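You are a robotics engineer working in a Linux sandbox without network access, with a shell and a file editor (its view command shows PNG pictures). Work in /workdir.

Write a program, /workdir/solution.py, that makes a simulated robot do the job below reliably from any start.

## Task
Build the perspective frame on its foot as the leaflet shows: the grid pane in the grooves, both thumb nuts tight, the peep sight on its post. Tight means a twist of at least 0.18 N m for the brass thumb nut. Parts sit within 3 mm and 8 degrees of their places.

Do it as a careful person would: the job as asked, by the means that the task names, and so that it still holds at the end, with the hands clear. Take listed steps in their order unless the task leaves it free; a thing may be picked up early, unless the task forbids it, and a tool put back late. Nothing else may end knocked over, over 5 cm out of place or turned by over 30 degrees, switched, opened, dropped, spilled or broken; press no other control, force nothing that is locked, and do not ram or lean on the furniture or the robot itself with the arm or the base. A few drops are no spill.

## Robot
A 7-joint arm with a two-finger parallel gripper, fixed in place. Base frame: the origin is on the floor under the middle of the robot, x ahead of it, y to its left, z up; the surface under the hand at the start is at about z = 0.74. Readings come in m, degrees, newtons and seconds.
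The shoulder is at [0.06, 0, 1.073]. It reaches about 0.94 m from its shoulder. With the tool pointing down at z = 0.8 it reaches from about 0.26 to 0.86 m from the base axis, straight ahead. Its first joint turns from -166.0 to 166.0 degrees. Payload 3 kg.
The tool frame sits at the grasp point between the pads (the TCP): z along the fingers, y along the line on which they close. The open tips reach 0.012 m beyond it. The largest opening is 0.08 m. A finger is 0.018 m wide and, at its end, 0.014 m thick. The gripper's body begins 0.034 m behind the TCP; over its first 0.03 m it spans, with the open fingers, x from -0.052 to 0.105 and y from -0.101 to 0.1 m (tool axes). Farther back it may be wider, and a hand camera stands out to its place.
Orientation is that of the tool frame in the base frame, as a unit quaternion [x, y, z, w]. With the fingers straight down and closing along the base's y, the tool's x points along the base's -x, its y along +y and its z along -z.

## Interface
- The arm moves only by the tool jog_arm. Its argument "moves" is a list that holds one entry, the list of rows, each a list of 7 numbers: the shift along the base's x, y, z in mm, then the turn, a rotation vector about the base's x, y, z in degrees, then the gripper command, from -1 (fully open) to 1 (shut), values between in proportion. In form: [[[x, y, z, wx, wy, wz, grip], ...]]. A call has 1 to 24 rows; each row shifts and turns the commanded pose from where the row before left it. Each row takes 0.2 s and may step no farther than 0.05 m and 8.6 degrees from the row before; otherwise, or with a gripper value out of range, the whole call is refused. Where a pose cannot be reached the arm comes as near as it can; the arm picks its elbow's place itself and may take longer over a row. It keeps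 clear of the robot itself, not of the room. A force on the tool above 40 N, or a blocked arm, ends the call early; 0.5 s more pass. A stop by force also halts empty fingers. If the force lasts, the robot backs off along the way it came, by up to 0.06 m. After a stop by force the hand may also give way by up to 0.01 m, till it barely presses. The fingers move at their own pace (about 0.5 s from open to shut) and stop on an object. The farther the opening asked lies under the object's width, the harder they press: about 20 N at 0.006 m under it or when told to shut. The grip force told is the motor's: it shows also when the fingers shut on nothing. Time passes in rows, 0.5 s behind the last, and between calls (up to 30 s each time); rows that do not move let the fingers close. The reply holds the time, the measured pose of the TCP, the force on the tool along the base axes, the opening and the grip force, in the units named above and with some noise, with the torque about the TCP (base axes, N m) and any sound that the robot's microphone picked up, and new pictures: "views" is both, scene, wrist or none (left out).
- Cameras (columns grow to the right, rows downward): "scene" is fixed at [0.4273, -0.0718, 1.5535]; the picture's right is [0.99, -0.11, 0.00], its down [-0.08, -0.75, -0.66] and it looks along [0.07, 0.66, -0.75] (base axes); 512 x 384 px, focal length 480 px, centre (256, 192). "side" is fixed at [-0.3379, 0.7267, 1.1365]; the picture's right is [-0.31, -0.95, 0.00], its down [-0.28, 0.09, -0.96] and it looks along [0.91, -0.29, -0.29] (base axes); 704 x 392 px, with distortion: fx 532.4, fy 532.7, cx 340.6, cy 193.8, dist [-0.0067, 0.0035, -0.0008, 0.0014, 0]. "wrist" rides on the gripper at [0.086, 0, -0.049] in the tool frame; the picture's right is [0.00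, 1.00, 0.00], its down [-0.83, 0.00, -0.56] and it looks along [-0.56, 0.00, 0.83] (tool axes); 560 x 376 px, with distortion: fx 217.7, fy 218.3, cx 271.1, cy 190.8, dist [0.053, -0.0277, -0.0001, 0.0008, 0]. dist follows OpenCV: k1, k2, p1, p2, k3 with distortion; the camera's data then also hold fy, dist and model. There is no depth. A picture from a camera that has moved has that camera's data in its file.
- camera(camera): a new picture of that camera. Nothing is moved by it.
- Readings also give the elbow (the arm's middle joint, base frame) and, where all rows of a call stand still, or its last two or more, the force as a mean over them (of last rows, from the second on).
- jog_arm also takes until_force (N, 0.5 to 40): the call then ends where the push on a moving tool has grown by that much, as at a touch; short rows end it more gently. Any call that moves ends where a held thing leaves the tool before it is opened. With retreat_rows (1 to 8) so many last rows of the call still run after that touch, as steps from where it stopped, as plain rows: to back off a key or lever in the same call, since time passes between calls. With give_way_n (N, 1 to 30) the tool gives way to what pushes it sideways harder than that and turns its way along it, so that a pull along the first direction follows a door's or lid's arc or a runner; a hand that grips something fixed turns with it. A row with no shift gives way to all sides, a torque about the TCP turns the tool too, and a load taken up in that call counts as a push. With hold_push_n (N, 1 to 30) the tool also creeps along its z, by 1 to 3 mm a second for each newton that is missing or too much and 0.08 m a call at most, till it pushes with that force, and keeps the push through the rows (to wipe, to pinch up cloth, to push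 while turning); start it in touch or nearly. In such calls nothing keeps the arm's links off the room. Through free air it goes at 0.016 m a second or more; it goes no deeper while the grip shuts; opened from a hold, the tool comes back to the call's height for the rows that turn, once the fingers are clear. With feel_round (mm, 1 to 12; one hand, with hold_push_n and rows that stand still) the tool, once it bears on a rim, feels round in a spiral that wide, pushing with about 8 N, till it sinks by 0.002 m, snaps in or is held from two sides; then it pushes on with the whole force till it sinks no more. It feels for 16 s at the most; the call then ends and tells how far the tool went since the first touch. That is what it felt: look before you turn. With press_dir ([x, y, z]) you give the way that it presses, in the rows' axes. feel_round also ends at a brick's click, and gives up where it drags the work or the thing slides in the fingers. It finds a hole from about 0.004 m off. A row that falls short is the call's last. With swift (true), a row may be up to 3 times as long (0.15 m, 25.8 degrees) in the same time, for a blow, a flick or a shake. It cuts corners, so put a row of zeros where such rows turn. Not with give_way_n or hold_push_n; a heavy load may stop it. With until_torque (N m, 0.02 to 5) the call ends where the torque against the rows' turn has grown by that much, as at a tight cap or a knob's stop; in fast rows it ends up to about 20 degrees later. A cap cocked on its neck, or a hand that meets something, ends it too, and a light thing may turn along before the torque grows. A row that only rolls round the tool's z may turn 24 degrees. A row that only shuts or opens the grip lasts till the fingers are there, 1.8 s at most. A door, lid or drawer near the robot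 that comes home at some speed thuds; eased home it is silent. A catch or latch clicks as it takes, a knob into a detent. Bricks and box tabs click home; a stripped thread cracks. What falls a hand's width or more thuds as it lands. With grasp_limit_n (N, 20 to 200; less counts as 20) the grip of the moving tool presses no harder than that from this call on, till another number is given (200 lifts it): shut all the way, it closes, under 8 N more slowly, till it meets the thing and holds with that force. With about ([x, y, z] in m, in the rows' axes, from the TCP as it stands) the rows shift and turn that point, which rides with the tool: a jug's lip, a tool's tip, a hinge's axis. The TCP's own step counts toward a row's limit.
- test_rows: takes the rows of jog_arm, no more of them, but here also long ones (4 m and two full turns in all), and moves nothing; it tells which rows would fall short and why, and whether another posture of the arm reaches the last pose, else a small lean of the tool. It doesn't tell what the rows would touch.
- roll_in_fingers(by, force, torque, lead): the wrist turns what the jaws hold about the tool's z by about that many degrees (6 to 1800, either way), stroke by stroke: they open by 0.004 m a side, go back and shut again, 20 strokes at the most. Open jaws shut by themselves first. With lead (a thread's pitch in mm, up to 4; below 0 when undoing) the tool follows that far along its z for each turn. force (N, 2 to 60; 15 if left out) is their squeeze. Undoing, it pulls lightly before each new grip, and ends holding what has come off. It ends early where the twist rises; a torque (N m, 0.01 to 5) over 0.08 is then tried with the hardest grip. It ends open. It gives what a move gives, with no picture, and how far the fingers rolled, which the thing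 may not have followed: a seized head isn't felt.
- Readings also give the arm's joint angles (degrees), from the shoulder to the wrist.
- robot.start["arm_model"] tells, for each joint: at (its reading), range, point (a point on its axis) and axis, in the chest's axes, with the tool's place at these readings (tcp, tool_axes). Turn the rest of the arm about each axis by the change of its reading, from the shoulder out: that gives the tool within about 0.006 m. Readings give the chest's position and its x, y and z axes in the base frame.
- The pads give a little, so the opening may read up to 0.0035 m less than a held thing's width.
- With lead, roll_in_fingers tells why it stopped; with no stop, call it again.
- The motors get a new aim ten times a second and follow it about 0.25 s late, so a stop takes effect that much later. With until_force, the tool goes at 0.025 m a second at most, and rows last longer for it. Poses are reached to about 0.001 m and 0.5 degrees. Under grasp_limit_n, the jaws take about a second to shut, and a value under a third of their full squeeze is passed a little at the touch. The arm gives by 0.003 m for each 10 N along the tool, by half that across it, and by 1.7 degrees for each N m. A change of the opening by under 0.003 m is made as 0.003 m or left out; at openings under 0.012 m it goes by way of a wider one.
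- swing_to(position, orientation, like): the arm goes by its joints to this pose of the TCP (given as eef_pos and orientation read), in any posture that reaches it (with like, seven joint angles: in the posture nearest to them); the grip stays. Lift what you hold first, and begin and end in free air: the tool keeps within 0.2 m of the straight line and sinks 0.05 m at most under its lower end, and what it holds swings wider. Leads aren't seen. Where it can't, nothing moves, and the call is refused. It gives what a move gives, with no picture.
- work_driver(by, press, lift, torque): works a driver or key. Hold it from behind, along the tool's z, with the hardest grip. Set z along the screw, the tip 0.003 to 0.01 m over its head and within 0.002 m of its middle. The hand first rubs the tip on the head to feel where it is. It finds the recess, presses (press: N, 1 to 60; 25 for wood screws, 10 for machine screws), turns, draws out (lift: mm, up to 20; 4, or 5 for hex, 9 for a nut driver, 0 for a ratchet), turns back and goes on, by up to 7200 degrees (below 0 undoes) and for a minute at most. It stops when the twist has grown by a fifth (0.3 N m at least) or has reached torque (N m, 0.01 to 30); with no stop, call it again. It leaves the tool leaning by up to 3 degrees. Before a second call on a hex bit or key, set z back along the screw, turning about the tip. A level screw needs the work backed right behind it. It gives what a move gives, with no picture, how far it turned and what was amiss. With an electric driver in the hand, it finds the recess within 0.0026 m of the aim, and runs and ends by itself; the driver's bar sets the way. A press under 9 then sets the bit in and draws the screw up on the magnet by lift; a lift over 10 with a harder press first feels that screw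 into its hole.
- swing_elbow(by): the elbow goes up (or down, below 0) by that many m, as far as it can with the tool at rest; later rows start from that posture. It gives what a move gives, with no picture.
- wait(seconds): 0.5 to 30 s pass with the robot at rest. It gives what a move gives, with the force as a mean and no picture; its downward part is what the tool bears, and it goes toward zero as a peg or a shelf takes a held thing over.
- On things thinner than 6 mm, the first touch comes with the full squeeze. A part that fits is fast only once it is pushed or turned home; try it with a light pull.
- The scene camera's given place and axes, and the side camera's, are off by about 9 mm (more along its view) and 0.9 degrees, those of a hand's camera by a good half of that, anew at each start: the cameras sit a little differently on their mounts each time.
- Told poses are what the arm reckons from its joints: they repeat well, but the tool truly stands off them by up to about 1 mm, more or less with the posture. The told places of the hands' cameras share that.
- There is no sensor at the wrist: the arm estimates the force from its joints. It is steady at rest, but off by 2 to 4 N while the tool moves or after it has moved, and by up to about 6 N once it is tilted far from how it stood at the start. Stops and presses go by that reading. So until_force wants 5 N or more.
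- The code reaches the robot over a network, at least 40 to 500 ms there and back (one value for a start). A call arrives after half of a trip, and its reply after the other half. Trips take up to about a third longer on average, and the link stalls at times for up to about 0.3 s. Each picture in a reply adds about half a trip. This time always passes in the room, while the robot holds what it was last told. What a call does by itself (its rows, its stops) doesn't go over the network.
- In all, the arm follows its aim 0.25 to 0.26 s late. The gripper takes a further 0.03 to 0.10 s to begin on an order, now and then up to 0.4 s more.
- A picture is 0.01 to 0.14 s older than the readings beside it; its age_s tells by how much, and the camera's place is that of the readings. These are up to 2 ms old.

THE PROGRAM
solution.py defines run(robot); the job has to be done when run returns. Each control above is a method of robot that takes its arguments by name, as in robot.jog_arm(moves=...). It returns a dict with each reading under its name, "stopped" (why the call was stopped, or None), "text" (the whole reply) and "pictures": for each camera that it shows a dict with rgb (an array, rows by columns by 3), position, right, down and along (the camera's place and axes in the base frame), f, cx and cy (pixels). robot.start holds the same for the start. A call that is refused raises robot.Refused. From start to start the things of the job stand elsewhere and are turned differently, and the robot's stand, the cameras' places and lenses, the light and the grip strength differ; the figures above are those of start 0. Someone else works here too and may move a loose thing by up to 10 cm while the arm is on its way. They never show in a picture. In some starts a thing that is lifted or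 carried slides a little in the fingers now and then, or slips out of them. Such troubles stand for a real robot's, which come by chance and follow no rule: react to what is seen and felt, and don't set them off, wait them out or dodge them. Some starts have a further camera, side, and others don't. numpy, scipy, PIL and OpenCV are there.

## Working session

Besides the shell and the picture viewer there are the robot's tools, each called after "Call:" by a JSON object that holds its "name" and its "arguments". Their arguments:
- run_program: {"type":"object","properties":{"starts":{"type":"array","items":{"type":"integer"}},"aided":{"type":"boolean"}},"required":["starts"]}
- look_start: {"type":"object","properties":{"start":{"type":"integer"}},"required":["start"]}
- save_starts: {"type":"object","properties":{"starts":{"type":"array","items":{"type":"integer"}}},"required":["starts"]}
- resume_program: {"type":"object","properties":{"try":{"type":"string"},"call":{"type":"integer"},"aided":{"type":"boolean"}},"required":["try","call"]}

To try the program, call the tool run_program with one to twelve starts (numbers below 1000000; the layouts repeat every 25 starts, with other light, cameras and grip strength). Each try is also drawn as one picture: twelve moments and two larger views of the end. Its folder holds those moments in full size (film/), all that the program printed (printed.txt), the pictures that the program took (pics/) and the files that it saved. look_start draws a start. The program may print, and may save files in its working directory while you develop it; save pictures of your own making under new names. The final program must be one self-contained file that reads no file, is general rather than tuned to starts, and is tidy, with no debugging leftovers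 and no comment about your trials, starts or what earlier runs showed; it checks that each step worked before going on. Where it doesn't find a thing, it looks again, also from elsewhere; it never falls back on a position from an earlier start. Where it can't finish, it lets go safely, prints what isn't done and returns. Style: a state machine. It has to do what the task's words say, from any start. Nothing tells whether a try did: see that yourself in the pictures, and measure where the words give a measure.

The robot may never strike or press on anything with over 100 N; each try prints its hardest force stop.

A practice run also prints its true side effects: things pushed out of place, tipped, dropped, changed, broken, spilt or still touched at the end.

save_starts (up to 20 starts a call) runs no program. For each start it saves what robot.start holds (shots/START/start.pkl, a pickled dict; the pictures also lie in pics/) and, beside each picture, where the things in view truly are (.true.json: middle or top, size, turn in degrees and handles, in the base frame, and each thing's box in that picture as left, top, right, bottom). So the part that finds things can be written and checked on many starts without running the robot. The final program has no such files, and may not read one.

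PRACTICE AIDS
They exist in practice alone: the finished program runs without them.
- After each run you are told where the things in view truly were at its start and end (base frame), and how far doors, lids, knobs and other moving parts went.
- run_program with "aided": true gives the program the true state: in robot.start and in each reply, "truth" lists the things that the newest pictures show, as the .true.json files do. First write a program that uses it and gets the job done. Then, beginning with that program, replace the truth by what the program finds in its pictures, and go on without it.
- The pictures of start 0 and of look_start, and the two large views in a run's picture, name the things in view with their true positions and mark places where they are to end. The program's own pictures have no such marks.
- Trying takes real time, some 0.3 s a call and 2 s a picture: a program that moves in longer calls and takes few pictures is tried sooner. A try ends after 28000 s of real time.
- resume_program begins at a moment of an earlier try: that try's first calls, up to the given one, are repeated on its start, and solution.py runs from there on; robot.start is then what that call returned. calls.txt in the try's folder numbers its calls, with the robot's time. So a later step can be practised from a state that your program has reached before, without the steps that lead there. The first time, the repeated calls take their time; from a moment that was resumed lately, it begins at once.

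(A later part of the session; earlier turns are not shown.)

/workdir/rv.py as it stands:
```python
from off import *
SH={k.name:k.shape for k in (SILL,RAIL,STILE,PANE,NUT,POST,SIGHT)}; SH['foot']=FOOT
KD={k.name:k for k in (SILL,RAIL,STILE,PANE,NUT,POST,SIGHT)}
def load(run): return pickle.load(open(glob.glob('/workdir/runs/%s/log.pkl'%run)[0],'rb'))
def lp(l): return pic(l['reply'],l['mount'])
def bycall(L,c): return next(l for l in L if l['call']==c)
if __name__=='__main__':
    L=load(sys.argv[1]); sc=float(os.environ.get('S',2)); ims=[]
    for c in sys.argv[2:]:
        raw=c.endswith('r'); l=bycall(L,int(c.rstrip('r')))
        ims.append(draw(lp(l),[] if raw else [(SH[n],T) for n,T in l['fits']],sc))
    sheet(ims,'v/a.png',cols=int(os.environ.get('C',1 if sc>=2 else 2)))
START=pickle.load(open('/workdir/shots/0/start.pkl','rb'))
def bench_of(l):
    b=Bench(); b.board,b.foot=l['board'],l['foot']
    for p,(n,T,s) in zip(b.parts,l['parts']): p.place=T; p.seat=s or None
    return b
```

```bash
cd /workdir; cat src/b_models.py
```

```text
# --------------------------------------------------------------------------------------
# The kit. Board axes: x along its length, y away from the robot, z up from the table (mm)
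# --------------------------------------------------------------------------------------
TABLE_HEIGHT = 0.74
BOARD_SIZE = (680, 310)
BOARD_TOP = 12
FOOT_SIZE = (240, 190)
FOOT_TOP = 36
ROD_X, ROD_Y, ROD_TOP = 90, 60, 178
ROD_TIP = 9.5 * MM
MORTISE_Y, MORTISE_DEPTH = -68, 14
SILL_FLOOR = 12
STILE_HEIGHT = 110
STILE_BORE = -2.5
RAIL_HEIGHT = 12
POST_SHOULDER = 60.5
PANE_SIZE = (163, 3.6, 109)
HALF_TURN = turn(Z, 180)


def spot(x, y, z, heading=0.0):
    return shift(x * MM, y * MM, z * MM) @ turn(Z, heading)


def board_shape():
    shape = Shape(10).prism(centred(*BOARD_SIZE), 0, BOARD_TOP)
    shape.solid(centred(176, 22, 240, 90), BOARD_TOP, 30).solid(centred(34, 26, 200, 0), BOARD_TOP, 28.5)
    for x, y in itertools.product((1, -1), repeat=2):
        shape.solid(centred(30, 8, x * 113, y * 99.5), BOARD_TOP, 21)
        shape.solid(centred(8, 30, x * 124.5, y * 88), BOARD_TOP, 21)
    for x in (183, 247):
        shape.solid(ring(6, x, -86, 8), BOARD_TOP, 17)
    for y in (-50, 50):
        shape.solid(ring(6, -305, y, 8), BOARD_TOP, 48)
    return shape.finish()


def foot_shape():
    shape = Shape(4).prism(centred(*FOOT_SIZE), 16, FOOT_TOP, ends=(False, True))
    shape.mark(centred(18.8, 10.8, 0, MORTISE_Y), FOOT_TOP).mark(rectangle(-110, -20, -83, -67), FOOT_TOP)
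    for side in (1, -1):
        shape.prism(ring(6, side * ROD_X, ROD_Y, 16), FOOT_TOP, ROD_TOP, ends=(False, False))
    return shape.finish()


def room_shape():
    """The leaflet, leaning back behind the board, and the wall behind it."""
    leaflet = np.array([[174, 0], [330, 0], [330, 272], [318, 272]], float)
    return Shape().solid(leaflet, -215, 215, ALONG_X).solid(rectangle(-700, 700, 330, 500), 0, 900).finish()


def sill_shape():
    section = np.array([[-13.4, 0], [13.4, 0], [13.4, 18], [11, 18], [9.4, SILL_FLOOR],
                        [-9.4, SILL_FLOOR], [-11, 18], [-13.4, 18]])
    pieces = [rectangle(-13.4, 13.4, 0, SILL_FLOOR), section[1:5], section[[5, 6, 7, 0]]]
    shape = Shape(2.5).prism(section, -108, 108, ALONG_X, pieces)
    for side in (1, -1):
        shape.bore(7, side * ROD_X, 0, 0, SILL_FLOOR)
    return shape.finish()


def rail_shape():
    shape = Shape(2.5).prism(centred(216, 18), 0, RAIL_HEIGHT)
    for side in (1, -1):
        shape.bore(7, side * ROD_X, 0, 0, RAIL_HEIGHT)
    return shape.finish()


def stile_shape():
    section = np.array([[-11.5, -9], [11.5, -9], [11.5, -2.5], [5.5, -2.5], [5.5, 2.5], [11.5, 2.5],
                        [11.5, 9], [-11.5, 9]])
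    pieces = [rectangle(-11.5, 5.5, -9, 9), rectangle(0, 11.5, -9, -2.5), rectangle(0, 11.5, 2.5, 9)]
    return Shape().prism(section, 0, STILE_HEIGHT, pieces=pieces).bore(7, STILE_BORE, 0, 0, STILE_HEIGHT).finish()


def pane_shape():
    shape = Shape(3).prism(centred(*PANE_SIZE[:2]), 0, PANE_SIZE[2])
    for face in (1, -1):
        for x in range(-72, 73, 24):
            shape.line((x, face, 6.5), (x, face, 102.5), face * Y, face * Y, kind=2)
        for z in np.arange(6.5, 103, 24):
            shape.line((-72, face, z), (72, face, z), face * Y, face * Y, kind=2)
    return shape.finish()


def nut_shape():
    shape = Shape(1.5).prism(ring(28, sides=14), 4, 14).prism(ring(14, sides=14), 0, 4, ends=(True, False))
    return shape.bore(6.6, 0, 0, 0, 14).finish()


def post_shape():
    return Shape().prism(centred(18, 10), 0, POST_SHOULDER).prism(centred(11, 6), POST_SHOULDER, 70.5).finish()


def sight_shape():
    shape = Shape(1.5, 6).prism(centred(20, 14), 0, 16).prism(ring(30, 0, 29, 28), -2.5, 2.5, ALONG_Y)
    return shape.bore(7, 0, 29, -2.5, 2.5, ALONG_Y).finish()


class Kind:
    """What is known of one sort of part.

    rests: the turns that lay it on one of its steady sides. twins: the turns that leave it unchanged.
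    grips: for the jaws, (closing axis, width, points to close on), in mm.
    close_up: the shape to look for from between the fingers, if that is another.
    """

    def __init__(self, name, shape, colour, rests, twins, grips, close_up=None):
        self.name, self.shape, self.colour, self.grips = name, shape, colour, grips
        self.close_up = close_up or shape
        self.rests = [np.eye(4)] + [turn(axis, degrees) for axis, degrees in rests]
        middle = pose(shape.middle)
        self.twins = [np.eye(4)] + [middle @ turn(axis, degrees) @ inverse(middle) for axis, degrees in twins]
        self.skin = shape.skin(4 * MM)
        core = shape.skin(2 * MM, 1.6 * MM)
        self.core = core[np.random.default_rng(0).permutation(len(core))[:60]]

    def levelled(self, place):
        """The place turned about the part's middle until it lies on the nearest steady side."""
        ups = [place[:3, :3] @ (rest @ twin)[2, :3] for rest in self.rests for twin in self.twins]
        up = max(ups, key=lambda direction: direction[2])
        centre = pose(carry(place, self.shape.middle))
        return centre @ turn(unit(np.cross(up, Z)), angle_between(up, Z)) @ inverse(centre) @ place


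ON_ANY_SIDE = [(X, 90), (X, -90), (Y, 90), (Y, -90)]
ANY_WAY_ROUND = [(X, 180), (Y, 180), (Z, 180)]
ALONG_A_BAR = (0, 28.5, 50, 72, 96)
SILL = Kind("sill", sill_shape(), "wood", [(X, 90), (X, -90), (X, 180)], [(Z, 180)],
            [(Y, 26.8, [(x, 0, 12) for x in ALONG_A_BAR]), (Z, 18, [(x, 0, 9) for x in ALONG_A_BAR])])
RAIL = Kind("head rail", rail_shape(), "wood", [(X, 90), (X, -90), (X, 180)], ANY_WAY_ROUND,
            [(axis, width, [(x, 0, 6) for x in ALONG_A_BAR]) for axis, width in ((Y, 18), (Z, 12))])
STILE = Kind("stile", stile_shape(), "wood", ON_ANY_SIDE, [(X, 180)],
             [(axis, width, [(0, 0, z) for z in (98, 80, 55)]) for axis, width in ((X, 23), (Y, 18))])
PANE = Kind("grid pane", pane_shape(), "grid", [(X, 90)], ANY_WAY_ROUND,
            [(Y, 3.6, [(x, 0, 99) for x in (8, 30, 50, 58, 70)])],
            Shape(0.8).prism(centred(*PANE_SIZE[:2]), 0, PANE_SIZE[2]).finish())
NUT = Kind("thumb nut", nut_shape(), "brass", [(X, 90), (X, -90), (X, 180)], [(Z, k * 360 / 14) for k in range(1, 14)],
           [(axis, 27.3, [(0, 0, 10)]) for axis in (X, Y)])
POST = Kind("post", post_shape(), "wood", ON_ANY_SIDE, [(Z, 180)],
            [(axis, width, [(0, 0, z) for z in (51, 38, 20)]) for axis, width in ((X, 18), (Y, 10))])
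SIGHT = Kind("peep sight", sight_shape(), "black", [(X, 99), (X, -99), (Y, 80), (Y, -80), (Y, 90)], [(Z, 180)],
             [(Y, 14, [(0, 0, 10)]), (Y, 5, [(0, 0, 30)]), (X, 20, [(0, 0, 7)]), (X, 30, [(0, 0, 29)])])
BOARD, FOOT, ROOM = board_shape(), foot_shape(), room_shape()
HOLDERS = {STILE: [spot(-302.5, 50, BOARD_TOP), spot(-302.5, -50, BOARD_TOP)],
           PANE: [spot(240, 90, 16)], POST: [spot(200, 0, 16)]}


class Seat:
    """A part's place in the foot's axes.

    The part goes in from depth mm above it and is pressed home with press newtons. It is steered by
    its bottom at first, and by a point guide mm higher once it is well in.
    """

    def __init__(self, name, kind, place, depth, press, guide=0):
        self.name, self.kind, self.place, self.press = name, kind, place, press
        self.depth, self.guide = depth * MM, guide * MM

    def course(self, height, lean=0.0):
        """The part's pose at this height over the seat, leaning towards the robot by lean degrees."""
        entering = (5 * MM, 12 * MM) if self.kind is PANE else (ROD_TIP, 3 * ROD_TIP)
        pivot = shift(*self.place[:2, 3], self.place[2, 3] + height + self.guide * ramp(self.depth - height, *entering))
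        return pivot @ turn(X, lean) @ inverse(pivot) @ shift(z=height) @ self.place

    def holds(self, place, reach=2.5 * MM, rise=2.5 * MM):
        """Whether a part at this place (in the foot's axes) is in the seat, or no more than rise above it."""
        middle = self.kind.shape.middle
        way = carry(place, middle) - carry(self.place, middle)
        turns = [inverse(self.place @ twin) @ place for twin in self.kind.twins]
        angle = min(angle_between(off[:3, 2], Z) if self.kind is NUT else math.degrees(np.linalg.norm(rotation_vector(off)))
                    for off in turns)
        return np.linalg.norm(way[:2]) < reach and -reach < way[2] < rise and angle < 7


def leaflet_steps():
    floor = FOOT_TOP + SILL_FLOOR
    head = floor + STILE_HEIGHT
    crown = head + RAIL_HEIGHT
    socket = FOOT_TOP - MORTISE_DEPTH
    return [Seat("the sill", SILL, spot(0, ROD_Y, FOOT_TOP), ROD_TOP - FOOT_TOP, 8, SILL_FLOOR / 2),
            Seat("the right stile", STILE, spot(ROD_X + STILE_BORE, ROD_Y, floor, 180), ROD_TOP - floor, 8),
            Seat("the left stile", STILE, spot(-ROD_X - STILE_BORE, ROD_Y, floor), ROD_TOP - floor, 8),
            Seat("the grid pane", PANE, spot(0, ROD_Y, floor), STILE_HEIGHT, 8, 100),
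            Seat("the head rail", RAIL, spot(0, ROD_Y, head), ROD_TOP - head, 8, RAIL_HEIGHT / 2),
            Seat("the right thumb nut", NUT, spot(ROD_X, ROD_Y, crown), ROD_TOP - crown, 8),
            Seat("the left thumb nut", NUT, spot(-ROD_X, ROD_Y, crown), ROD_TOP - crown, 8),
            Seat("the post", POST, spot(0, MORTISE_Y, socket), MORTISE_DEPTH, 12),
            Seat("the peep sight", SIGHT, spot(0, MORTISE_Y, socket + POST_SHOULDER), 9.5, 12)]


# --------------------------------------------------------------------------------------
# The hand, in tool axes
# --------------------------------------------------------------------------------------
CAMERA_TILT = math.radians(34.2)
CAMERA_MOUNT = pose((0.0858, 0, -0.0484), np.c_[Y, [-math.cos(CAMERA_TILT), 0, -math.sin(CAMERA_TILT)],
                                                [-math.sin(CAMERA_TILT), 0, math.cos(CAMERA_TILT)]])
POINTING_DOWN = pose(rotation=np.diag([-1.0, 1.0, -1.0]))
PANE_HOLD = spot(8, 0, 99, 180) @ POINTING_DOWN


def palm_shape():
    body = np.array([[-32, -126], [32, -126], [32, -90], [21, -34], [-21, -34], [-32, -90]], float)
    shape = Shape().solid(body, -103, 103, ALONG_Y).solid(rectangle(-52, -20, -18, 18), -86, -44)
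    shape.solid(centred(27, 27), -23, 4, CAMERA_MOUNT)
    shape.solid(np.array([[20, -100], [26, -110], [90, -68], [84, -58]], float), -6, 6, ALONG_Y)
    shape.solid(ring(96, sides=12), -265, -105).solid(rectangle(-38, 38, -92, 0), -160, -105)
    return shape.finish()


@functools.lru_cache(maxsize=None)
def finger_shape(opening, spare=0.0):
    """Both fingers at this opening (m), made thicker all round by spare (mm)."""
    shape = Shape()
    inner = opening / 2 / MM - spare
    for side in (np.eye(4), HALF_TURN):
        shape.solid(rectangle(-9 - spare, 9 + spare, inner, inner + 14 + 2 * spare), -9, 12 + spare, side)
        shank = np.array([[inner + 7, -40], [inner + 27 + 2 * spare, -40], [inner + 27 + 2 * spare, -28],
                          [inner + 16 + 2 * spare, -7], [inner + 3, -7]])
        shape.solid(shank, -10.5 - spare, 10.5 + spare, side @ ALONG_X)
    return shape.finish()


PALM = palm_shape()
```

```bash
cd /workdir; cat sh.sh; cat ov.py; cat t32.py; cat t33.py; python ov.py 033
```

```text
#!/bin/bash
# sh.sh RUN [from-pattern] : short log
sed -n "/${2:-== choose}/,\$p" /workdir/runs/$1/debug.txt | grep -v "^   \.\|truth" | cut -c1-${W:-170}
import sys,glob,re
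for d in sorted(glob.glob('/workdir/runs/%s_*'%sys.argv[1]),key=lambda s:int(s.split('start')[1])):
    try: L=open(d+'/debug.txt').read().split('\n')
    except Exception: print(d,'no debug'); continue
    n=int(d.split('start')[1]); seq='';last=None
    ab=dict(survey='S',review='R',choose='',find='f',pick='p',examine='',carry='c',park='k',regrip='g',insert='',press='i',slot='s',tighten='t',inspect='',recover='!',give_up='G',finish='F')
    sets=[];t=''
    for l in L:
        if l.startswith('== '):
            w=l.split()[:-2] if ' real ' in l else l.split(); real=l.split()[-1]; seat=' '.join(w[3:-2])
            if seat!=last and seat: seq+=' '+''.join(x[0] for x in seat.split()[:-1])+seat.split()[-1][:4]+':'; last=seat
            seq+=ab.get(w[1],'<%s>'%w[1]); call=w[-1]
        elif l.startswith('SETBACK'): sets.append('%s %s'%(call,l[8:60].replace('the ','')))
        elif l.endswith('SLID'): seq+='~'
        elif l.startswith('   .'): t=l.split()[1]
    print('%d(L%d) %s r%s %s'%(n,n%25,t,real,seq))
    if sets: print('     ',' | '.join(sets)[:420])
import glob,re,numpy as np
for f in sorted(glob.glob('runs/02[0-3]_*/debug.txt')+glob.glob('runs/03[03]_*/debug.txt')):
    st='';out={}
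    for l in open(f):
        if l.startswith('== '): st=' '.join(l.split(' call')[0].split()[1:]).replace('the ','')
        m=re.search(r' q \[(.*?)\]',l)
        if m:
            q=np.array(m.group(1).split(),float)
            if abs(q[4])>95 or abs(q[2])>70: out.setdefault(st,[0,0]); out[st]=[max(out[st][0],abs(q[2])),max(out[st][1],abs(q[4]))]
        if 'REFUSED' in l: out['REF '+st]=''
        if 'SETBACK the hand was' in l or 'no free way' in l: out['STOP '+st]=''
    if out: print(f[5:17],'; '.join('%s %s'%(k,v and '%d/%d'%tuple(v)) for k,v in out.items())[:260])
from rv import *
import re
def state(run,key):
    S=pickle.load(open('runs/%s/snaps.pkl'%run,'rb')); s=S[key]
    job=Job(types.SimpleNamespace(start=START,Refused=KeyError)); DEBUG.verbose=False
    vars(job).update(s['fields']); b=job.bench; b.board,b.foot=s['board'],s['foot']; DEBUG.B=b.board
    for p,(T,k) in zip(b.parts,s['parts']): p.place,p.seat=T,None if k is None else job.seats[k]
    job.seat=job.seats[s['seat']]; job.part=b.parts[s['part']]
    job.arm.aim=job.arm.pose=s['aim']
    l=next(l for l in open('runs/%s/debug.txt'%run) if l.startswith('   .%d '%key[0]))
    job.arm.joints=np.array(re.search(r' q \[(.*?)\]',l).group(1).split(),float); job.arm.opening=float(re.search(r' op (\S+)',l).group(1))/1000
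    return job
if __name__=='__main__':
  for call in (279,210):
    job=state('033_start300',(call,'carry')); arm=job.arm
    job.twin,job.lean,job.release=job.planner(job.part).seating(job.hold,job.width,arm.joints)
    goal=job.aim(job.seat.depth+HOVER); P=job.planner()
    print(arm.joints, arm.linkage.posture(goal))
    for end in (arm.aim,goal):
        for r in (0,.03,.07,.12,.18,.25):
            w=P.within_reach(shift(z=r)@end); print(r,w and (DEBUG.where(w[0]),w[1].round()))
300(L0) t1028 r1657 S sill:pci rstil:pci lstil:pci gpane:pcs hrail:pci rtnut:pc~ct ltnut:pc~ct post:pci psigh:pc!c!R post: psigh:fpckfpc!c!c!c!kfpc!c
      210 hand was stopped: stopped in row 5: force on | 215 peep sight slipped out of fingers  | 279 there is no free way for hand  | 280 there is no free way for hand  | 281 there is no free way for hand  | 282 there is no free way for hand  | 306 there is no free way for hand  | 307 there is no free way for hand 
301(L1) t798 r1404 S sill:pci rstil:pci lstil:pci gpane:pcs hrail:pci rtnut:pct ltnut:pct post:pci psigh:pci
302(L2) t1228 r1821 S sill:p!Rfpci rstil:pci lstil:pci gpane:pcs hrail:pci rtnut:p!Rfpc!Rfpckfpck!Rfpckfpct ltnut:pct post:pci psigh:pci
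      19 sill slipped out of fingers  | 170 hand was stopped: stopped in row 1: force on | 212 thumb nut slipped out of fingers  | 272 thumb nut slipped out of fingers 
303(L3) t869 r1509 S sill:pci rstil:pci lstil:p!Rfpci gpane:pcs hrail:pci rtnut:pct ltnut:pct post:pci psigh:pci
      75 stile slipped out of fingers 
304(L4) t1391 r1876 S sill:pfp!Rfpci rstil:pck!Rfp~ckfp!Rfpci lstil:pci gpane:pcs!gcs hrail:pc~ci rtnut:pct ltnut:pct
      33 sill slipped out of fingers  | 107 stile slipped out of fingers  | 167 stile slipped out of fingers  | 257 grid pane does not go into its grooves 
305(L5) t1135 r1815 S sill:pci rstil:pci lstil:pci gpane:pcs hrail:pckfpci rtnut:pct ltnut:p~ctfpt
306(L6) t860 r1457 S sill:pci rstil:pci lstil:pci gpane:pcs hrail:pci rtnut:pct ltnut:pct post:pci psigh:pci
307(L7) t922 r1569 S sill:pci rstil:pckfpci lstil:pci gpane:pcs hrail:pci rtnut:pckfpct ltnut:pct post:pci psigh:pci
308(L8) t1068 r1761 S sill:p!Rfpci rstil:pc!Rfpci!f lstil:pci gpane:pcs hrail:pci rtnut:pct ltnut:pct post:pci psigh:pci
      19 sill slipped out of fingers  | 90 stile slipped out of fingers  | 130 right stile does not go in 
309(L9) t967 r1587 S sill:pci rstil:pckfpci lstil:pci gpane:pcs hrail:pci rtnut:pct ltnut:p~ckfpct post:pci psigh:pci
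310(L10) t1052 r1754 S sill:pci rstil:pci lstil:pci gpane:pcs hrail:pci rtnut:pct ltnut:pckfpct post:pci psigh:pci
314(L14) t1345 r1608 S sill:pci rstil:pckfpci lstil:pci gpane:pcs hrail:pci rtnut:pct ltnut:pfp!Rfpct!Rfpckfpct
      201 thumb nut slipped out of fingers  | 248 left thumb nut does not get tight 
```

```bash
cd /workdir; cat src/c_vision.py
```

```text
# --------------------------------------------------------------------------------------
# Seeing: a known shape is laid over a picture and moved until its lines meet the edges there
# --------------------------------------------------------------------------------------
class Picture:
    """A picture with its camera. A wrist picture also knows the tool pose and the fingers in it."""

    LENS_RADIUS = 1.12

    def __init__(self, data, arm=None, mount=None):
        self.rgb = data["rgb"]
        self.height, self.width = self.rgb.shape[:2]
        self.focal = np.array([data["f"], data.get("fy", data["f"])])
        self.centre = np.array([data["cx"], data["cy"]])
        self.bend = np.array(data.get("dist", np.zeros(5)), float)
        self.tone = cv2.GaussianBlur((255 * (self.rgb / 255.0) ** 1.5).astype(np.float32), (0, 0), 0.6)
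        axes = Rotation.from_matrix(np.c_[data["right"], data["down"], data["along"]]).as_matrix()
        self.camera = pose(data["position"], axes)
        self.screens = []
        if arm is not None:
            self.tool = pose(arm.pose[:3, 3], axes @ CAMERA_MOUNT[:3, :3].T)
            self.camera = self.tool @ mount
            self.screens = [(finger_shape(arm.opening, 1.5), self.tool)]

    def project(self, points):
        """The pixels of points in the base frame, and which of them the picture covers."""
        local = (points - self.camera[:3, 3]) @ self.camera[:3, :3]
        depth = np.maximum(local[..., 2], 1e-3)
        x, y = local[..., 0] / depth, local[..., 1] / depth
        square = np.minimum(x * x + y * y, 2.5)
        k1, k2, p1, p2, k3 = self.bend
        scale = 1 + square * (k1 + square * (k2 + square * k3))
        pixels = np.stack([x * scale + 2 * p1 * x * y + p2 * (square + 2 * x * x),
                           y * scale + 2 * p2 * x * y + p1 * (square + 2 * y * y)], -1) * self.focal + self.centre
        covered = (depth > 0.02) & (square < self.LENS_RADIUS ** 2) & (pixels[..., 0] > 3) & (pixels[..., 1] > 3)
        return pixels, covered & (pixels[..., 0] < self.width - 4) & (pixels[..., 1] < self.height - 4)

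    def sample(self, image, points):
        """The values of an image at points in the base frame; zero where it does not cover them."""
        pixels, covered = self.project(points)
        pixels = (pixels * covered[..., None] + 0.5).astype(int)
        values = image[pixels[..., 1], pixels[..., 0]]
        values[~covered] = 0
        return values

    def shades(self):
        """For each pixel: how red, how yellow and how bright it is, as logarithms."""
        red, green, blue = np.log(cv2.GaussianBlur(self.rgb.astype(np.float32), (0, 0), 0.8) + 6).transpose(2, 0, 1)
        return np.dstack([red - green, green - blue, green])

    def cover(self, solids):
        """1 for the pixels that these solids, given by their corners, fill."""
        filled = np.zeros((self.height, self.width), np.uint8)
        for corners in solids:
            pixels, covered = self.project(corners)
            if covered.any():
                cv2.fillConvexPoly(filled, cv2.convexHull(pixels.clip(-2000, 2000).round().astype(np.int32)), 1)
        return cv2.dilate(filled, np.ones((3, 3), np.uint8))

    def ballot(self, colour, pale, things, board):
        """For each pixel: how well it has the colour, and how far that counts.

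        Fingers don't count, nor does colour that belongs to a thing whose place is known.
        """
        red, yellow, bright = (self.shades() - pale).transpose(2, 0, 1)
        match = ramp(yellow - red, 0.25, 0.45)
        if colour == "wood":
            match = ramp(red, 0.18, 0.36) * ramp(yellow, 0, 0.2) * (1 - match)
        elif colour == "black":
            tiles = [carry(board, np.c_[centred(68, 62, x, y), np.full(4, BOARD_TOP)] * MM)
                     for x in range(-306, 307, 68) for y in range(-124, 125, 62)]
            match = ramp(bright + 0.8 * self.cover(tiles), -0.5, -1.0) * ramp(yellow, 0.25, 0.05)
        known = self.cover([carry(place, corners) for shape, place in things if shape is not ROOM
                            for corners in shape.corners[shape in (BOARD, FOOT):]])
        seen = 1.0 - self.cover([carry(place, corners) for shape, place in self.screens for corners in shape.corners])
        return np.dstack([match * (1 - known) * seen, (1 - match * known) * seen])

    def edges(self, pixels, normals, reach, strokes, gloom):
        """How far along each normal the nearest clear edge (or dark stroke) lies, and its contrast."""
        extra = 4 * strokes.any()
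        steps = np.arange(-reach - 1.5 - extra / 2, reach + 1.6 + extra / 2, 0.5)
        profile = 0
        for aside in (-1, 0, 1):
            spots = (pixels + aside * normals[:, ::-1] * [-1, 1])[:, None] + steps[:, None] * normals[:, None]
            profile = profile + cv2.remap(self.tone, spots.astype(np.float32), None, cv2.INTER_CUBIC,
                                          borderMode=cv2.BORDER_REPLICATE) / 3
        profile = profile / (profile.mean((1, 2), keepdims=True) + gloom)
        contrast = np.linalg.norm(profile[:, 2:] - profile[:, :-2], axis=2)
        if extra:
            grey = ndimage.gaussian_filter1d(profile[strokes].mean(2), 1.3, 1)
            before, after = grey[:, :-10], grey[:, 10:]
            contrast = contrast[:, extra:-extra]
            contrast[strokes] = 2 * np.maximum(0, (before + after) / 2 - grey[:, 5:-5] - 0.4 * np.abs(before - after))
        steps, middle = steps[2 + extra:-2 - extra], contrast[:, 1:-1]
        peaks = (middle >= contrast[:, :-2]) & (middle > contrast[:, 2:])
        merit = peaks * np.minimum(middle, 0.25) * np.exp(-0.5 * (steps / (0.6 * reach)) ** 2)
        rows, best = np.arange(len(pixels)), merit.argmax(1)
        left, peak, right = (contrast[rows, best + k] for k in range(3))
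        between = np.clip(0.5 * (left - right) / np.minimum(left - 2 * peak + right, -1e-9), -0.5, 0.5)
        return steps[best] + 0.5 * between, peak * (merit[rows, best] > 0)


class Outline:
    """The points on a shape's lines that one picture can show, with the shape at a given place."""

    def __init__(self, picture, shape, place, screens):
        self.picture, self.shape = picture, shape
        eye = picture.camera[:3, 3]
        to_eye = carry(inverse(place), eye) - shape.points
        first, second = (np.sum(to_eye * face, 1) > 0 for face in (shape.first, shape.second))
        points = carry(place, shape.points)
        pixels, covered = picture.project(points)
        shown = np.flatnonzero(covered & np.where(shape.kinds == 1, first != second, first | second))
        for screen, where in [(shape, place)] * (len(shape.solids) > 1) + picture.screens + screens:
            back = inverse(where)
            shown = shown[~screen.blocks(carry(back, eye), carry(back, points[shown]))]
        self.shown = shown
        _, pixels, self.normals, length = self.lay(place)
        self.share = np.minimum(1, length * shape.spacing * MM / 3) * np.where(self.crowded(pixels), 0.15, 1)
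        outward = (shape.first + shape.second)[shown] @ place[:3, :3].T
        side = np.sum((picture.project(points[shown] + 1e-4 * outward)[0] - pixels) * self.normals, 1)
        outer = (first != second)[shown]
        if len(shape.solids) > 1:
            own_eye = carry(inverse(place), eye)
            beside = shape.points[shown] + 0.5 * MM * (shape.first + shape.second)[shown]
            outer &= ~shape.blocks(own_eye, beside + 2 * shape.radius * unit(beside - own_eye), 0)
        self.rim = np.sign(side) * outer

    def crowded(self, pixels):
        """Points with another line so close beside them that the two edges run together."""
        crowded = np.zeros(len(pixels), bool)
        if len(pixels):
            one, other = cKDTree(pixels).query_pairs(4.0, output_type="ndarray").T
            gap = np.abs(np.sum((pixels[one] - pixels[other]) * self.normals[one], 1))
            alike = np.abs(np.sum(self.normals[one] * self.normals[other], 1)) > 0.97
            close = alike & (gap > 0.5) & (gap < 2.2)
            crowded[one[close]] = crowded[other[close]] = True
        return crowded

    def lay(self, place):
        points = carry(place, self.shape.points[self.shown])
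        pixels = self.picture.project(points)[0]
        along = self.picture.project(points + 1e-4 * self.shape.tangents[self.shown] @ place[:3, :3].T)[0] - pixels
        return points, pixels, unit(along)[:, ::-1] * [-1, 1], np.linalg.norm(along, axis=1) / 1e-4

    def measure(self, place, reach):
        """Finds the edges; keeps their misses (pixels), weights and slopes (pixels for each metre)."""
        self.points, pixels, normals, _ = self.lay(place)
        self.miss, contrast = self.picture.edges(pixels, normals, reach, self.shape.kinds[self.shown] == 2, self.shape.gloom)
        self.slope = np.stack([np.sum((self.picture.project(self.points + 1e-6 * axis)[0] - pixels) * normals, 1)
                               for axis in (X, Y, Z)], 1) / 1e-6
        clear = np.clip((contrast - 0.05) / 0.12, 0, 1)
        scatter = max(0.5, reach / 3)
        self.weight = self.share * clear / scatter ** 2 / (1 + (self.miss / scatter) ** 2) ** 2
        self.met = clear * np.exp(-0.5 * (self.miss / 0.7) ** 2)

    def motion(self, frame):
        """How the lines move in the picture for a nudge of the frame that carries the shape."""
        turning = np.cross(self.points - frame[:3, 3], self.slope)
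        return np.c_[self.slope @ frame[:3, :3], turning @ frame[:3, :3]]


def spread(across, up, lean, twist):
    """Standard deviations of a pose: mm across and along z, degrees of lean and of twist about z."""
    return np.r_[np.array([across, across, up]) * MM, np.radians([lean, lean, twist])]


class Fit:
    """A shape fitted to pictures, starting from a guess that may be off by doubt along the frame's axes.

    support is the part of its outline that lies on edges, evidence the amount of line that does.
    """

    def __init__(self, pictures, shape, guess, doubt, screens, reaches=(4, 3, 2, 1.5, 1.5), frame=None):
        origin = pose(carry(guess, shape.middle)) if frame is None else frame
        frame, self.place = origin, guess
        self.support = self.evidence = self.amount = 0.0
        for turn_number, reach in enumerate(reaches):
            if turn_number % 3 == 0:
                outlines = [Outline(picture, shape, self.place, screens) for picture in pictures]
                outlines = [outline for outline in outlines if len(outline.shown) > 5]
                if not outlines:
                    return
            normal = np.diag(np.r_[doubt, 0.2] ** -2.0)
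            pull = -normal @ np.r_[offset(origin, frame), 0]
            for outline in outlines:
                outline.measure(self.place, reach)
                slopes = np.c_[outline.motion(frame), outline.rim]
                normal += slopes.T @ (slopes * outline.weight[:, None])
                pull += slopes.T @ (outline.weight * outline.miss)
            frame = nudge(frame, np.linalg.solve(normal, pull)[:6])
            self.place = frame @ inverse(origin) @ guess
        share, met, rim, marks = (np.concatenate(values) for values in zip(
            *[(o.share, o.met, o.rim, shape.kinds[o.shown] >= 2) for o in outlines]))
        telling = share * np.where((rim != 0) | marks, 1, 0.3)
        self.amount = telling.sum()
        self.evidence = telling @ met
        self.support = self.evidence / (self.amount + 2)


def pane_shift(picture, place):
    """How far the pane stands along its length from this place, judged by both corners of the end under the camera."""
    shifts = np.arange(-25, 25, 0.1)
    steepness = np.linalg.norm(cv2.Sobel(picture.tone, -1, 0, 1, scale=0.25), axis=2) / (picture.tone.mean(2) + 20)
    merit = -np.abs(shifts) / 100
    for level in (0, PANE_SIZE[2]):
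        corners = np.stack(np.meshgrid(PANE_SIZE[0] / 2 + shifts, np.linspace(-1, 1, 5), level), -1)[:, :, 0]
        pixels, covered = picture.project(carry(place, corners * MM))
        contrast = (cv2.remap(steepness, pixels.astype(np.float32), None, cv2.INTER_LINEAR) * covered).mean(0)
        merit += np.sqrt(np.minimum(contrast, 0.5))
        DEBUG.curves.append(contrast)  # DEBUG
    return shifts[merit.argmax()] * MM


def calibrate(pictures, board):
    """Fits the camera's seat on the hand, the board and the foot to pictures from several sides.

    The hand's true pose is allowed to stand a little off the told one in each picture.
    """
    places = [board, board]
    mount, slips = CAMERA_MOUNT, np.zeros((len(pictures), 6))
    for reach in (14, 14, 10, 10, 7, 7, 5, 4, 3, 2, 2, 1.5, 1.5):
        fine = reach <= 3
        doubts = np.r_[[5 * MM] * 3, [0.01] * 3, np.tile(spread(20, 1 if fine else 0.2, 0.02, 3), 2),
                       np.tile(spread(0.3, 0.3, 0.05, 0.05) * (1 if fine else 0.05), len(pictures))]
        normal = np.diag(doubts ** -2.0)
        pull = -normal @ np.r_[offset(CAMERA_MOUNT, mount), offset(board, places[0]), offset(board, places[1]), slips.ravel()]
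        tie = np.diag((spread(1, 0.1, 0.02, 0.5) * (1 if fine else 0.05)) ** -2.0)
        normal[6:18, 6:18] += np.block([[tie, -tie], [-tie, tie]])
        pull[6:18] += np.outer([1, -1], tie @ offset(*places)).ravel()
        met = amount = 0
        for number, picture in enumerate(pictures):
            tool = nudge(picture.tool, slips[number])
            picture.camera = tool @ mount
            for index, shape in enumerate((BOARD, FOOT)):
                outline = Outline(picture, shape, places[index], [((FOOT, BOARD)[index], places[1 - index])])
                if len(outline.shown) < 5:
                    continue
                outline.measure(places[index], reach)
                slopes = np.zeros((len(outline.shown), len(doubts)))
                slopes[:, :6] = -outline.motion(picture.camera)
                slopes[:, 6 + 6 * index:12 + 6 * index] = outline.motion(places[index])
                slopes[:, 18 + 6 * number:24 + 6 * number] = -outline.motion(tool)
                normal += slopes.T @ (slopes * outline.weight[:, None])
                pull += slopes.T @ (outline.weight * outline.miss)
                met, amount = met + outline.share @ outline.met, amount + outline.share.sum()
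        step = np.linalg.solve(normal, pull).reshape(-1, 6)
        mount, slips = nudge(mount, step[0]), slips + step[3:]
        places = [nudge(place, change) for place, change in zip(places, step[1:3])]
    for picture, slip in zip(pictures, slips):
        picture.camera = nudge(picture.tool, slip) @ mount
    DEBUG.slips = slips  # DEBUG
    return mount, places[0], places[1], met / max(amount, 1)


def align(picture, things, guess):
    """The true place of a fixed camera near the guess: where the known things are as its picture shows them."""
    told, picture.camera = picture.camera, guess
    for reach in (10, 10, 7, 7, 5, 4, 3, 2, 1.5, 1.5):
        normal = np.diag(spread(9, 15, 0.9, 0.9) ** -2.0)
        pull = -normal @ offset(told, picture.camera)
        for shape, place in things[:2] if reach > 4 else things:
            outline = Outline(picture, shape, place, [thing for thing in things if thing[1] is not place])
            if len(outline.shown) > 5:
                outline.measure(place, reach)
                slopes = -outline.motion(picture.camera)
                normal += slopes.T @ (slopes * outline.weight[:, None])
                pull += slopes.T @ (outline.weight * outline.miss)
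        picture.camera = nudge(picture.camera, np.linalg.solve(normal, pull))
    return picture.camera


def find_board(pictures, shoulder):
    """A rough place for the board, a blue-grey oblong with the pale foot in its middle, or None."""
    cell = 5 * MM
    xs, ys = np.meshgrid(np.arange(-1.3, 1.3, cell), np.arange(-1.3, 1.3, cell))
    levels = np.stack([np.stack([xs, ys, np.full(xs.shape, TABLE_HEIGHT + top * MM)], -1) for top in (BOARD_TOP, FOOT_TOP)])
    votes, voters = np.zeros((2, *levels.shape[:3]), np.float32)
    for picture in pictures:
        colour = cv2.GaussianBlur(picture.rgb.astype(np.float32), (0, 0), 1) + 8
        blueness = np.log(colour[..., 2] / colour[..., 0])
        usual = np.percentile(blueness[colour[..., 1] > np.median(colour[..., 1])], 35)
        votes += picture.sample(np.clip((blueness - usual - 0.22) / 0.12, -1, 1), levels)
        voters += picture.project(levels)[1]
    votes /= np.maximum(voters, 1)
    in_reach = np.hypot(xs - shoulder[0], ys - shoulder[1]) < 0.9
    xs, ys = np.meshgrid(*[np.arange(-80, 81) * cell / MM] * 2)
    best, found = 0.3, None
    for heading in np.arange(0, 180, 1.5):
        x, y = np.abs(np.tensordot(turn(Z, -heading)[:2, :2], [xs, ys], 1))
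        board, around, foot, beside = ((x < length / 2 + more) & (y < depth / 2 + more)
                                       for length, depth in (BOARD_SIZE, FOOT_SIZE) for more in (0, 20))
        blue, pale = board & ~beside, around & ~board
        patterns = (blue / blue.sum() - 0.5 * pale / pale.sum(), -0.5 * foot / foot.sum())
        match = sum(cv2.filter2D(vote, -1, pattern.astype(np.float32) / 2) for vote, pattern in zip(votes, patterns))
        _, merit, _, (column, row) = cv2.minMaxLoc(match, in_reach.astype(np.uint8))
        if merit > best:
            best, found = merit, shift(*levels[0, row, column, :2], TABLE_HEIGHT) @ turn(Z, heading)
    DEBUG.merit = best  # DEBUG
    if found is not None and found[:3, 1] @ (found[:3, 3] - shoulder) < 0:
        found = found @ HALF_TURN
    return found


def pale_wood(pictures, foot):
    """The shade of the foot's top where it is lit. Other colours are judged against it."""
    xs, ys = np.meshgrid(np.linspace(-100, 100, 12), np.linspace(-50, 80, 8))
    points = carry(foot, np.c_[xs.ravel(), ys.ravel(), np.full(xs.size, FOOT_TOP)] * MM)
    shades = np.vstack([picture.sample(picture.shades(), points)[picture.project(points)[1]] for picture in pictures])
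    return np.median(shades[shades[:, 2] >= np.median(shades[:, 2])], 0)


MERIT = operator.attrgetter("merit")


class Search:
    """Looks for a part by its colour in pictures from several sides, then lets its edges decide."""

    def __init__(self, pictures, kind, pale, things, board):
        self.pictures, self.kind, self.things, self.board = pictures, kind, things, board
        self.relief = Relief(board, things)
        self.random = np.random.default_rng(len(pictures))
        self.ballots = [picture.ballot(kind.colour, pale, things, board) for picture in pictures]

    def votes(self, points, unseen=0.0):
        """How well the pictures agree that the part's colour is at these points; unseen where they can't tell."""
        found = sum(picture.sample(ballot, points) for picture, ballot in zip(self.pictures, self.ballots))
        return (found[..., 0] + 0.5 * unseen) / (found[..., 1] + 0.5)

    def patches(self):
        """Clusters of points that have the colour, the most convincing first. The floor's run off the table."""
        axes = np.arange(-570, 571, 6), np.arange(-402, 271, 6), np.arange(4, 215, 6)
        grid = carry(self.board, np.stack(np.meshgrid(*axes), -1) * MM)
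        gaps, votes = self.relief.gaps(grid, 2), np.zeros(grid.shape[:3])
        free = gaps > 2 * MM
        free[free] = ~ROOM.holds(carry(self.relief.back, grid[free]), 14 * MM)
        low = free & (gaps < 25 * MM)
        votes[low] = self.votes(grid[low])
        high = free & ~low & (gaps < 2 * self.kind.shape.radius)
        high &= (cv2.dilate(votes.max(2), np.ones((41, 41))) > 0.5)[..., None]
        votes[high] = self.votes(grid[high])
        labels, count = ndimage.label(votes > 0.5, np.ones((3, 3, 3)))
        weights = ndimage.sum(low * votes ** 6, labels, np.arange(count + 1))
        weights[[0, *labels[0].ravel(), *labels[:, [0, -1]].ravel()]] = 0
        return [grid[labels == label] for label in np.argsort(-weights)[:4] if weights[label] > 0.7]

    def guesses(self, seeds, rest, leaning):
        """Poses drawn at random round the seeds, lying this way up or leaning, and bred towards the colour."""
        kind, draw, count, kept = self.kind, self.random, 600, 8
        first, second = seeds[draw.integers(len(seeds), size=(2, count))]
        along = unit(second - first + draw.normal(0, 2 * MM, (count, 3)))
        headings, slopes = np.arctan2(along[:, 1], along[:, 0]), np.arcsin(along[:, 2]) * leaning
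        lengthwise = turn(Z, 90 * np.ptp(carry(rest, kind.shape.hull), axis=0)[:2].round(3).argmax()) @ rest
        places = stack(first, headings[:, None] * Z) @ stack(0 * first, -slopes[:, None] * Y) @ lengthwise
        places = places @ stack(-kind.core[draw.integers(len(kind.core), size=count)], 0 * first)
        places = self.relief.settle(places, kind.core)
        places = places[np.argsort(-self.votes(carry(places, kind.core)).mean(1))[:kept]]
        for size in np.geomspace(8 * MM, 1 * MM, 12):
            changes = self.jolts(kept * 16, size, [1, 1, 0, leaning, leaning, 1], rest).reshape(kept, 16, 4, 4)
            changes[:, 0] = np.eye(4)
            young = self.relief.settle(places[:, None] @ changes, kind.skin[::3])
            merits = self.votes(carry(young, kind.core)).mean(2)
            places = young[np.arange(kept), merits.argmax(1)]
        places = places[np.argsort(-merits.max(1))[:3]]
        middle = pose(carry(places[0], kind.shape.middle))
        turns = range(30, 360, 30) if kind.shape.radius < 35 * MM and not leaning else ()
        return [*places, *(middle @ turn(Z, degrees) @ inverse(middle) @ places[0] for degrees in turns)]

    def colouring(self, place, unseen=0.0):
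        return self.votes(carry(place, self.kind.core), unseen).mean()

    def expected(self, guesses):
        """The best fit close to one of these places, or None."""
        fits = [Fit(self.pictures, self.kind.shape, guess, spread(1.5, 1, 1.5, 3), self.things)
                for guess in guesses if self.kind is PANE or self.colouring(guess, 0.5) > 0.2]
        for fit in fits:
            fit.merit = 1.5 * fit.support * ramp(fit.amount, 0, 200) if self.kind is PANE else fit.support * ramp(fit.amount, 0, 30)
        return max(fits, key=MERIT, default=None)

    def judge(self, guess, flat=False):
        doubt = spread(4, 0.5, 0.1, 8) if flat else spread(4, 4, 12, 12)
        fit = Fit(self.pictures, self.kind.shape, guess, doubt, self.things, (6, 4, 3, 2, 1.5, 1.5),
                  pose(carry(guess, self.kind.shape.middle)))
        gap = self.relief.gaps(carry(fit.place, self.kind.core)).min()
        resting = ramp(gap, -4 * MM, -1 * MM) * ramp(gap, 12 * MM, 6 * MM)
        fit.merit = fit.support * ramp(self.colouring(fit.place), 0.1, 0.4) * resting * (1.06 if flat else 1)
        return fit

    def jolts(self, count, size, free=1, frame=np.eye(4)):
        """Random small moves of the part, each taking its corners about that far."""
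        levers = np.linalg.norm(np.ptp(carry(frame, self.kind.shape.hull), axis=0) / 2 * (1 - np.eye(3)), axis=1)
        steps = self.random.normal(0, size, (count, 6)) * (self.random.random((count, 6)) < 0.6) * free
        middle = pose(self.kind.shape.middle) @ inverse(frame)
        return middle @ stack(steps[:, :3], steps[:, 3:] / levers) @ inverse(middle)

    def polish(self, fit):
        """Tries the fit jolted, turned over and laid flat for as long as that improves it."""
        middle = pose(self.kind.shape.middle)
        flips = [middle @ turn(axis, degrees) @ inverse(middle) for axis in (X, Y, Z) for degrees in (25, -25, 45, 90, -90, 180)]
        flips += [pose(np.eye(3)[np.ptp(self.kind.shape.hull, axis=0).argmax()] * way * MM) for way in (6, -6, 12, -12)]
        for _ in range(7):
            guesses = fit.place @ np.array([*flips, *self.jolts(8 if fit.merit > 0.75 else 24, 4 * MM)])
            fits = [self.judge(guess) for guess in self.relief.settle(guesses, self.kind.skin)]
            for other in (fit, max(fits, key=MERIT)):
                fits.append(self.judge(self.relief.settle(self.kind.levelled(other.place), self.kind.skin), True))
            before, fit = fit, max([fit] + fits, key=MERIT)
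            if np.abs(fit.place - before.place)[:3].max() < 2 * MM or fit.merit < before.merit + 0.005:
                break
        return fit

    def best(self):
        """The best fit, or None if nothing has the colour."""
        fits = []
        for seeds in self.patches():
            fits += [self.judge(guess, not leaning) for rest in self.kind.rests for leaning in (0, 1)
                     for guess in self.guesses(seeds, rest, leaning)]
            if max(map(MERIT, fits)) > 0.7:
                break
        polished = []
        for fit in sorted(fits, key=MERIT, reverse=True)[:3]:
            polished.append(self.polish(fit))
            if polished[-1].merit > 0.8:
                break
        return max(polished, key=MERIT, default=None)
```

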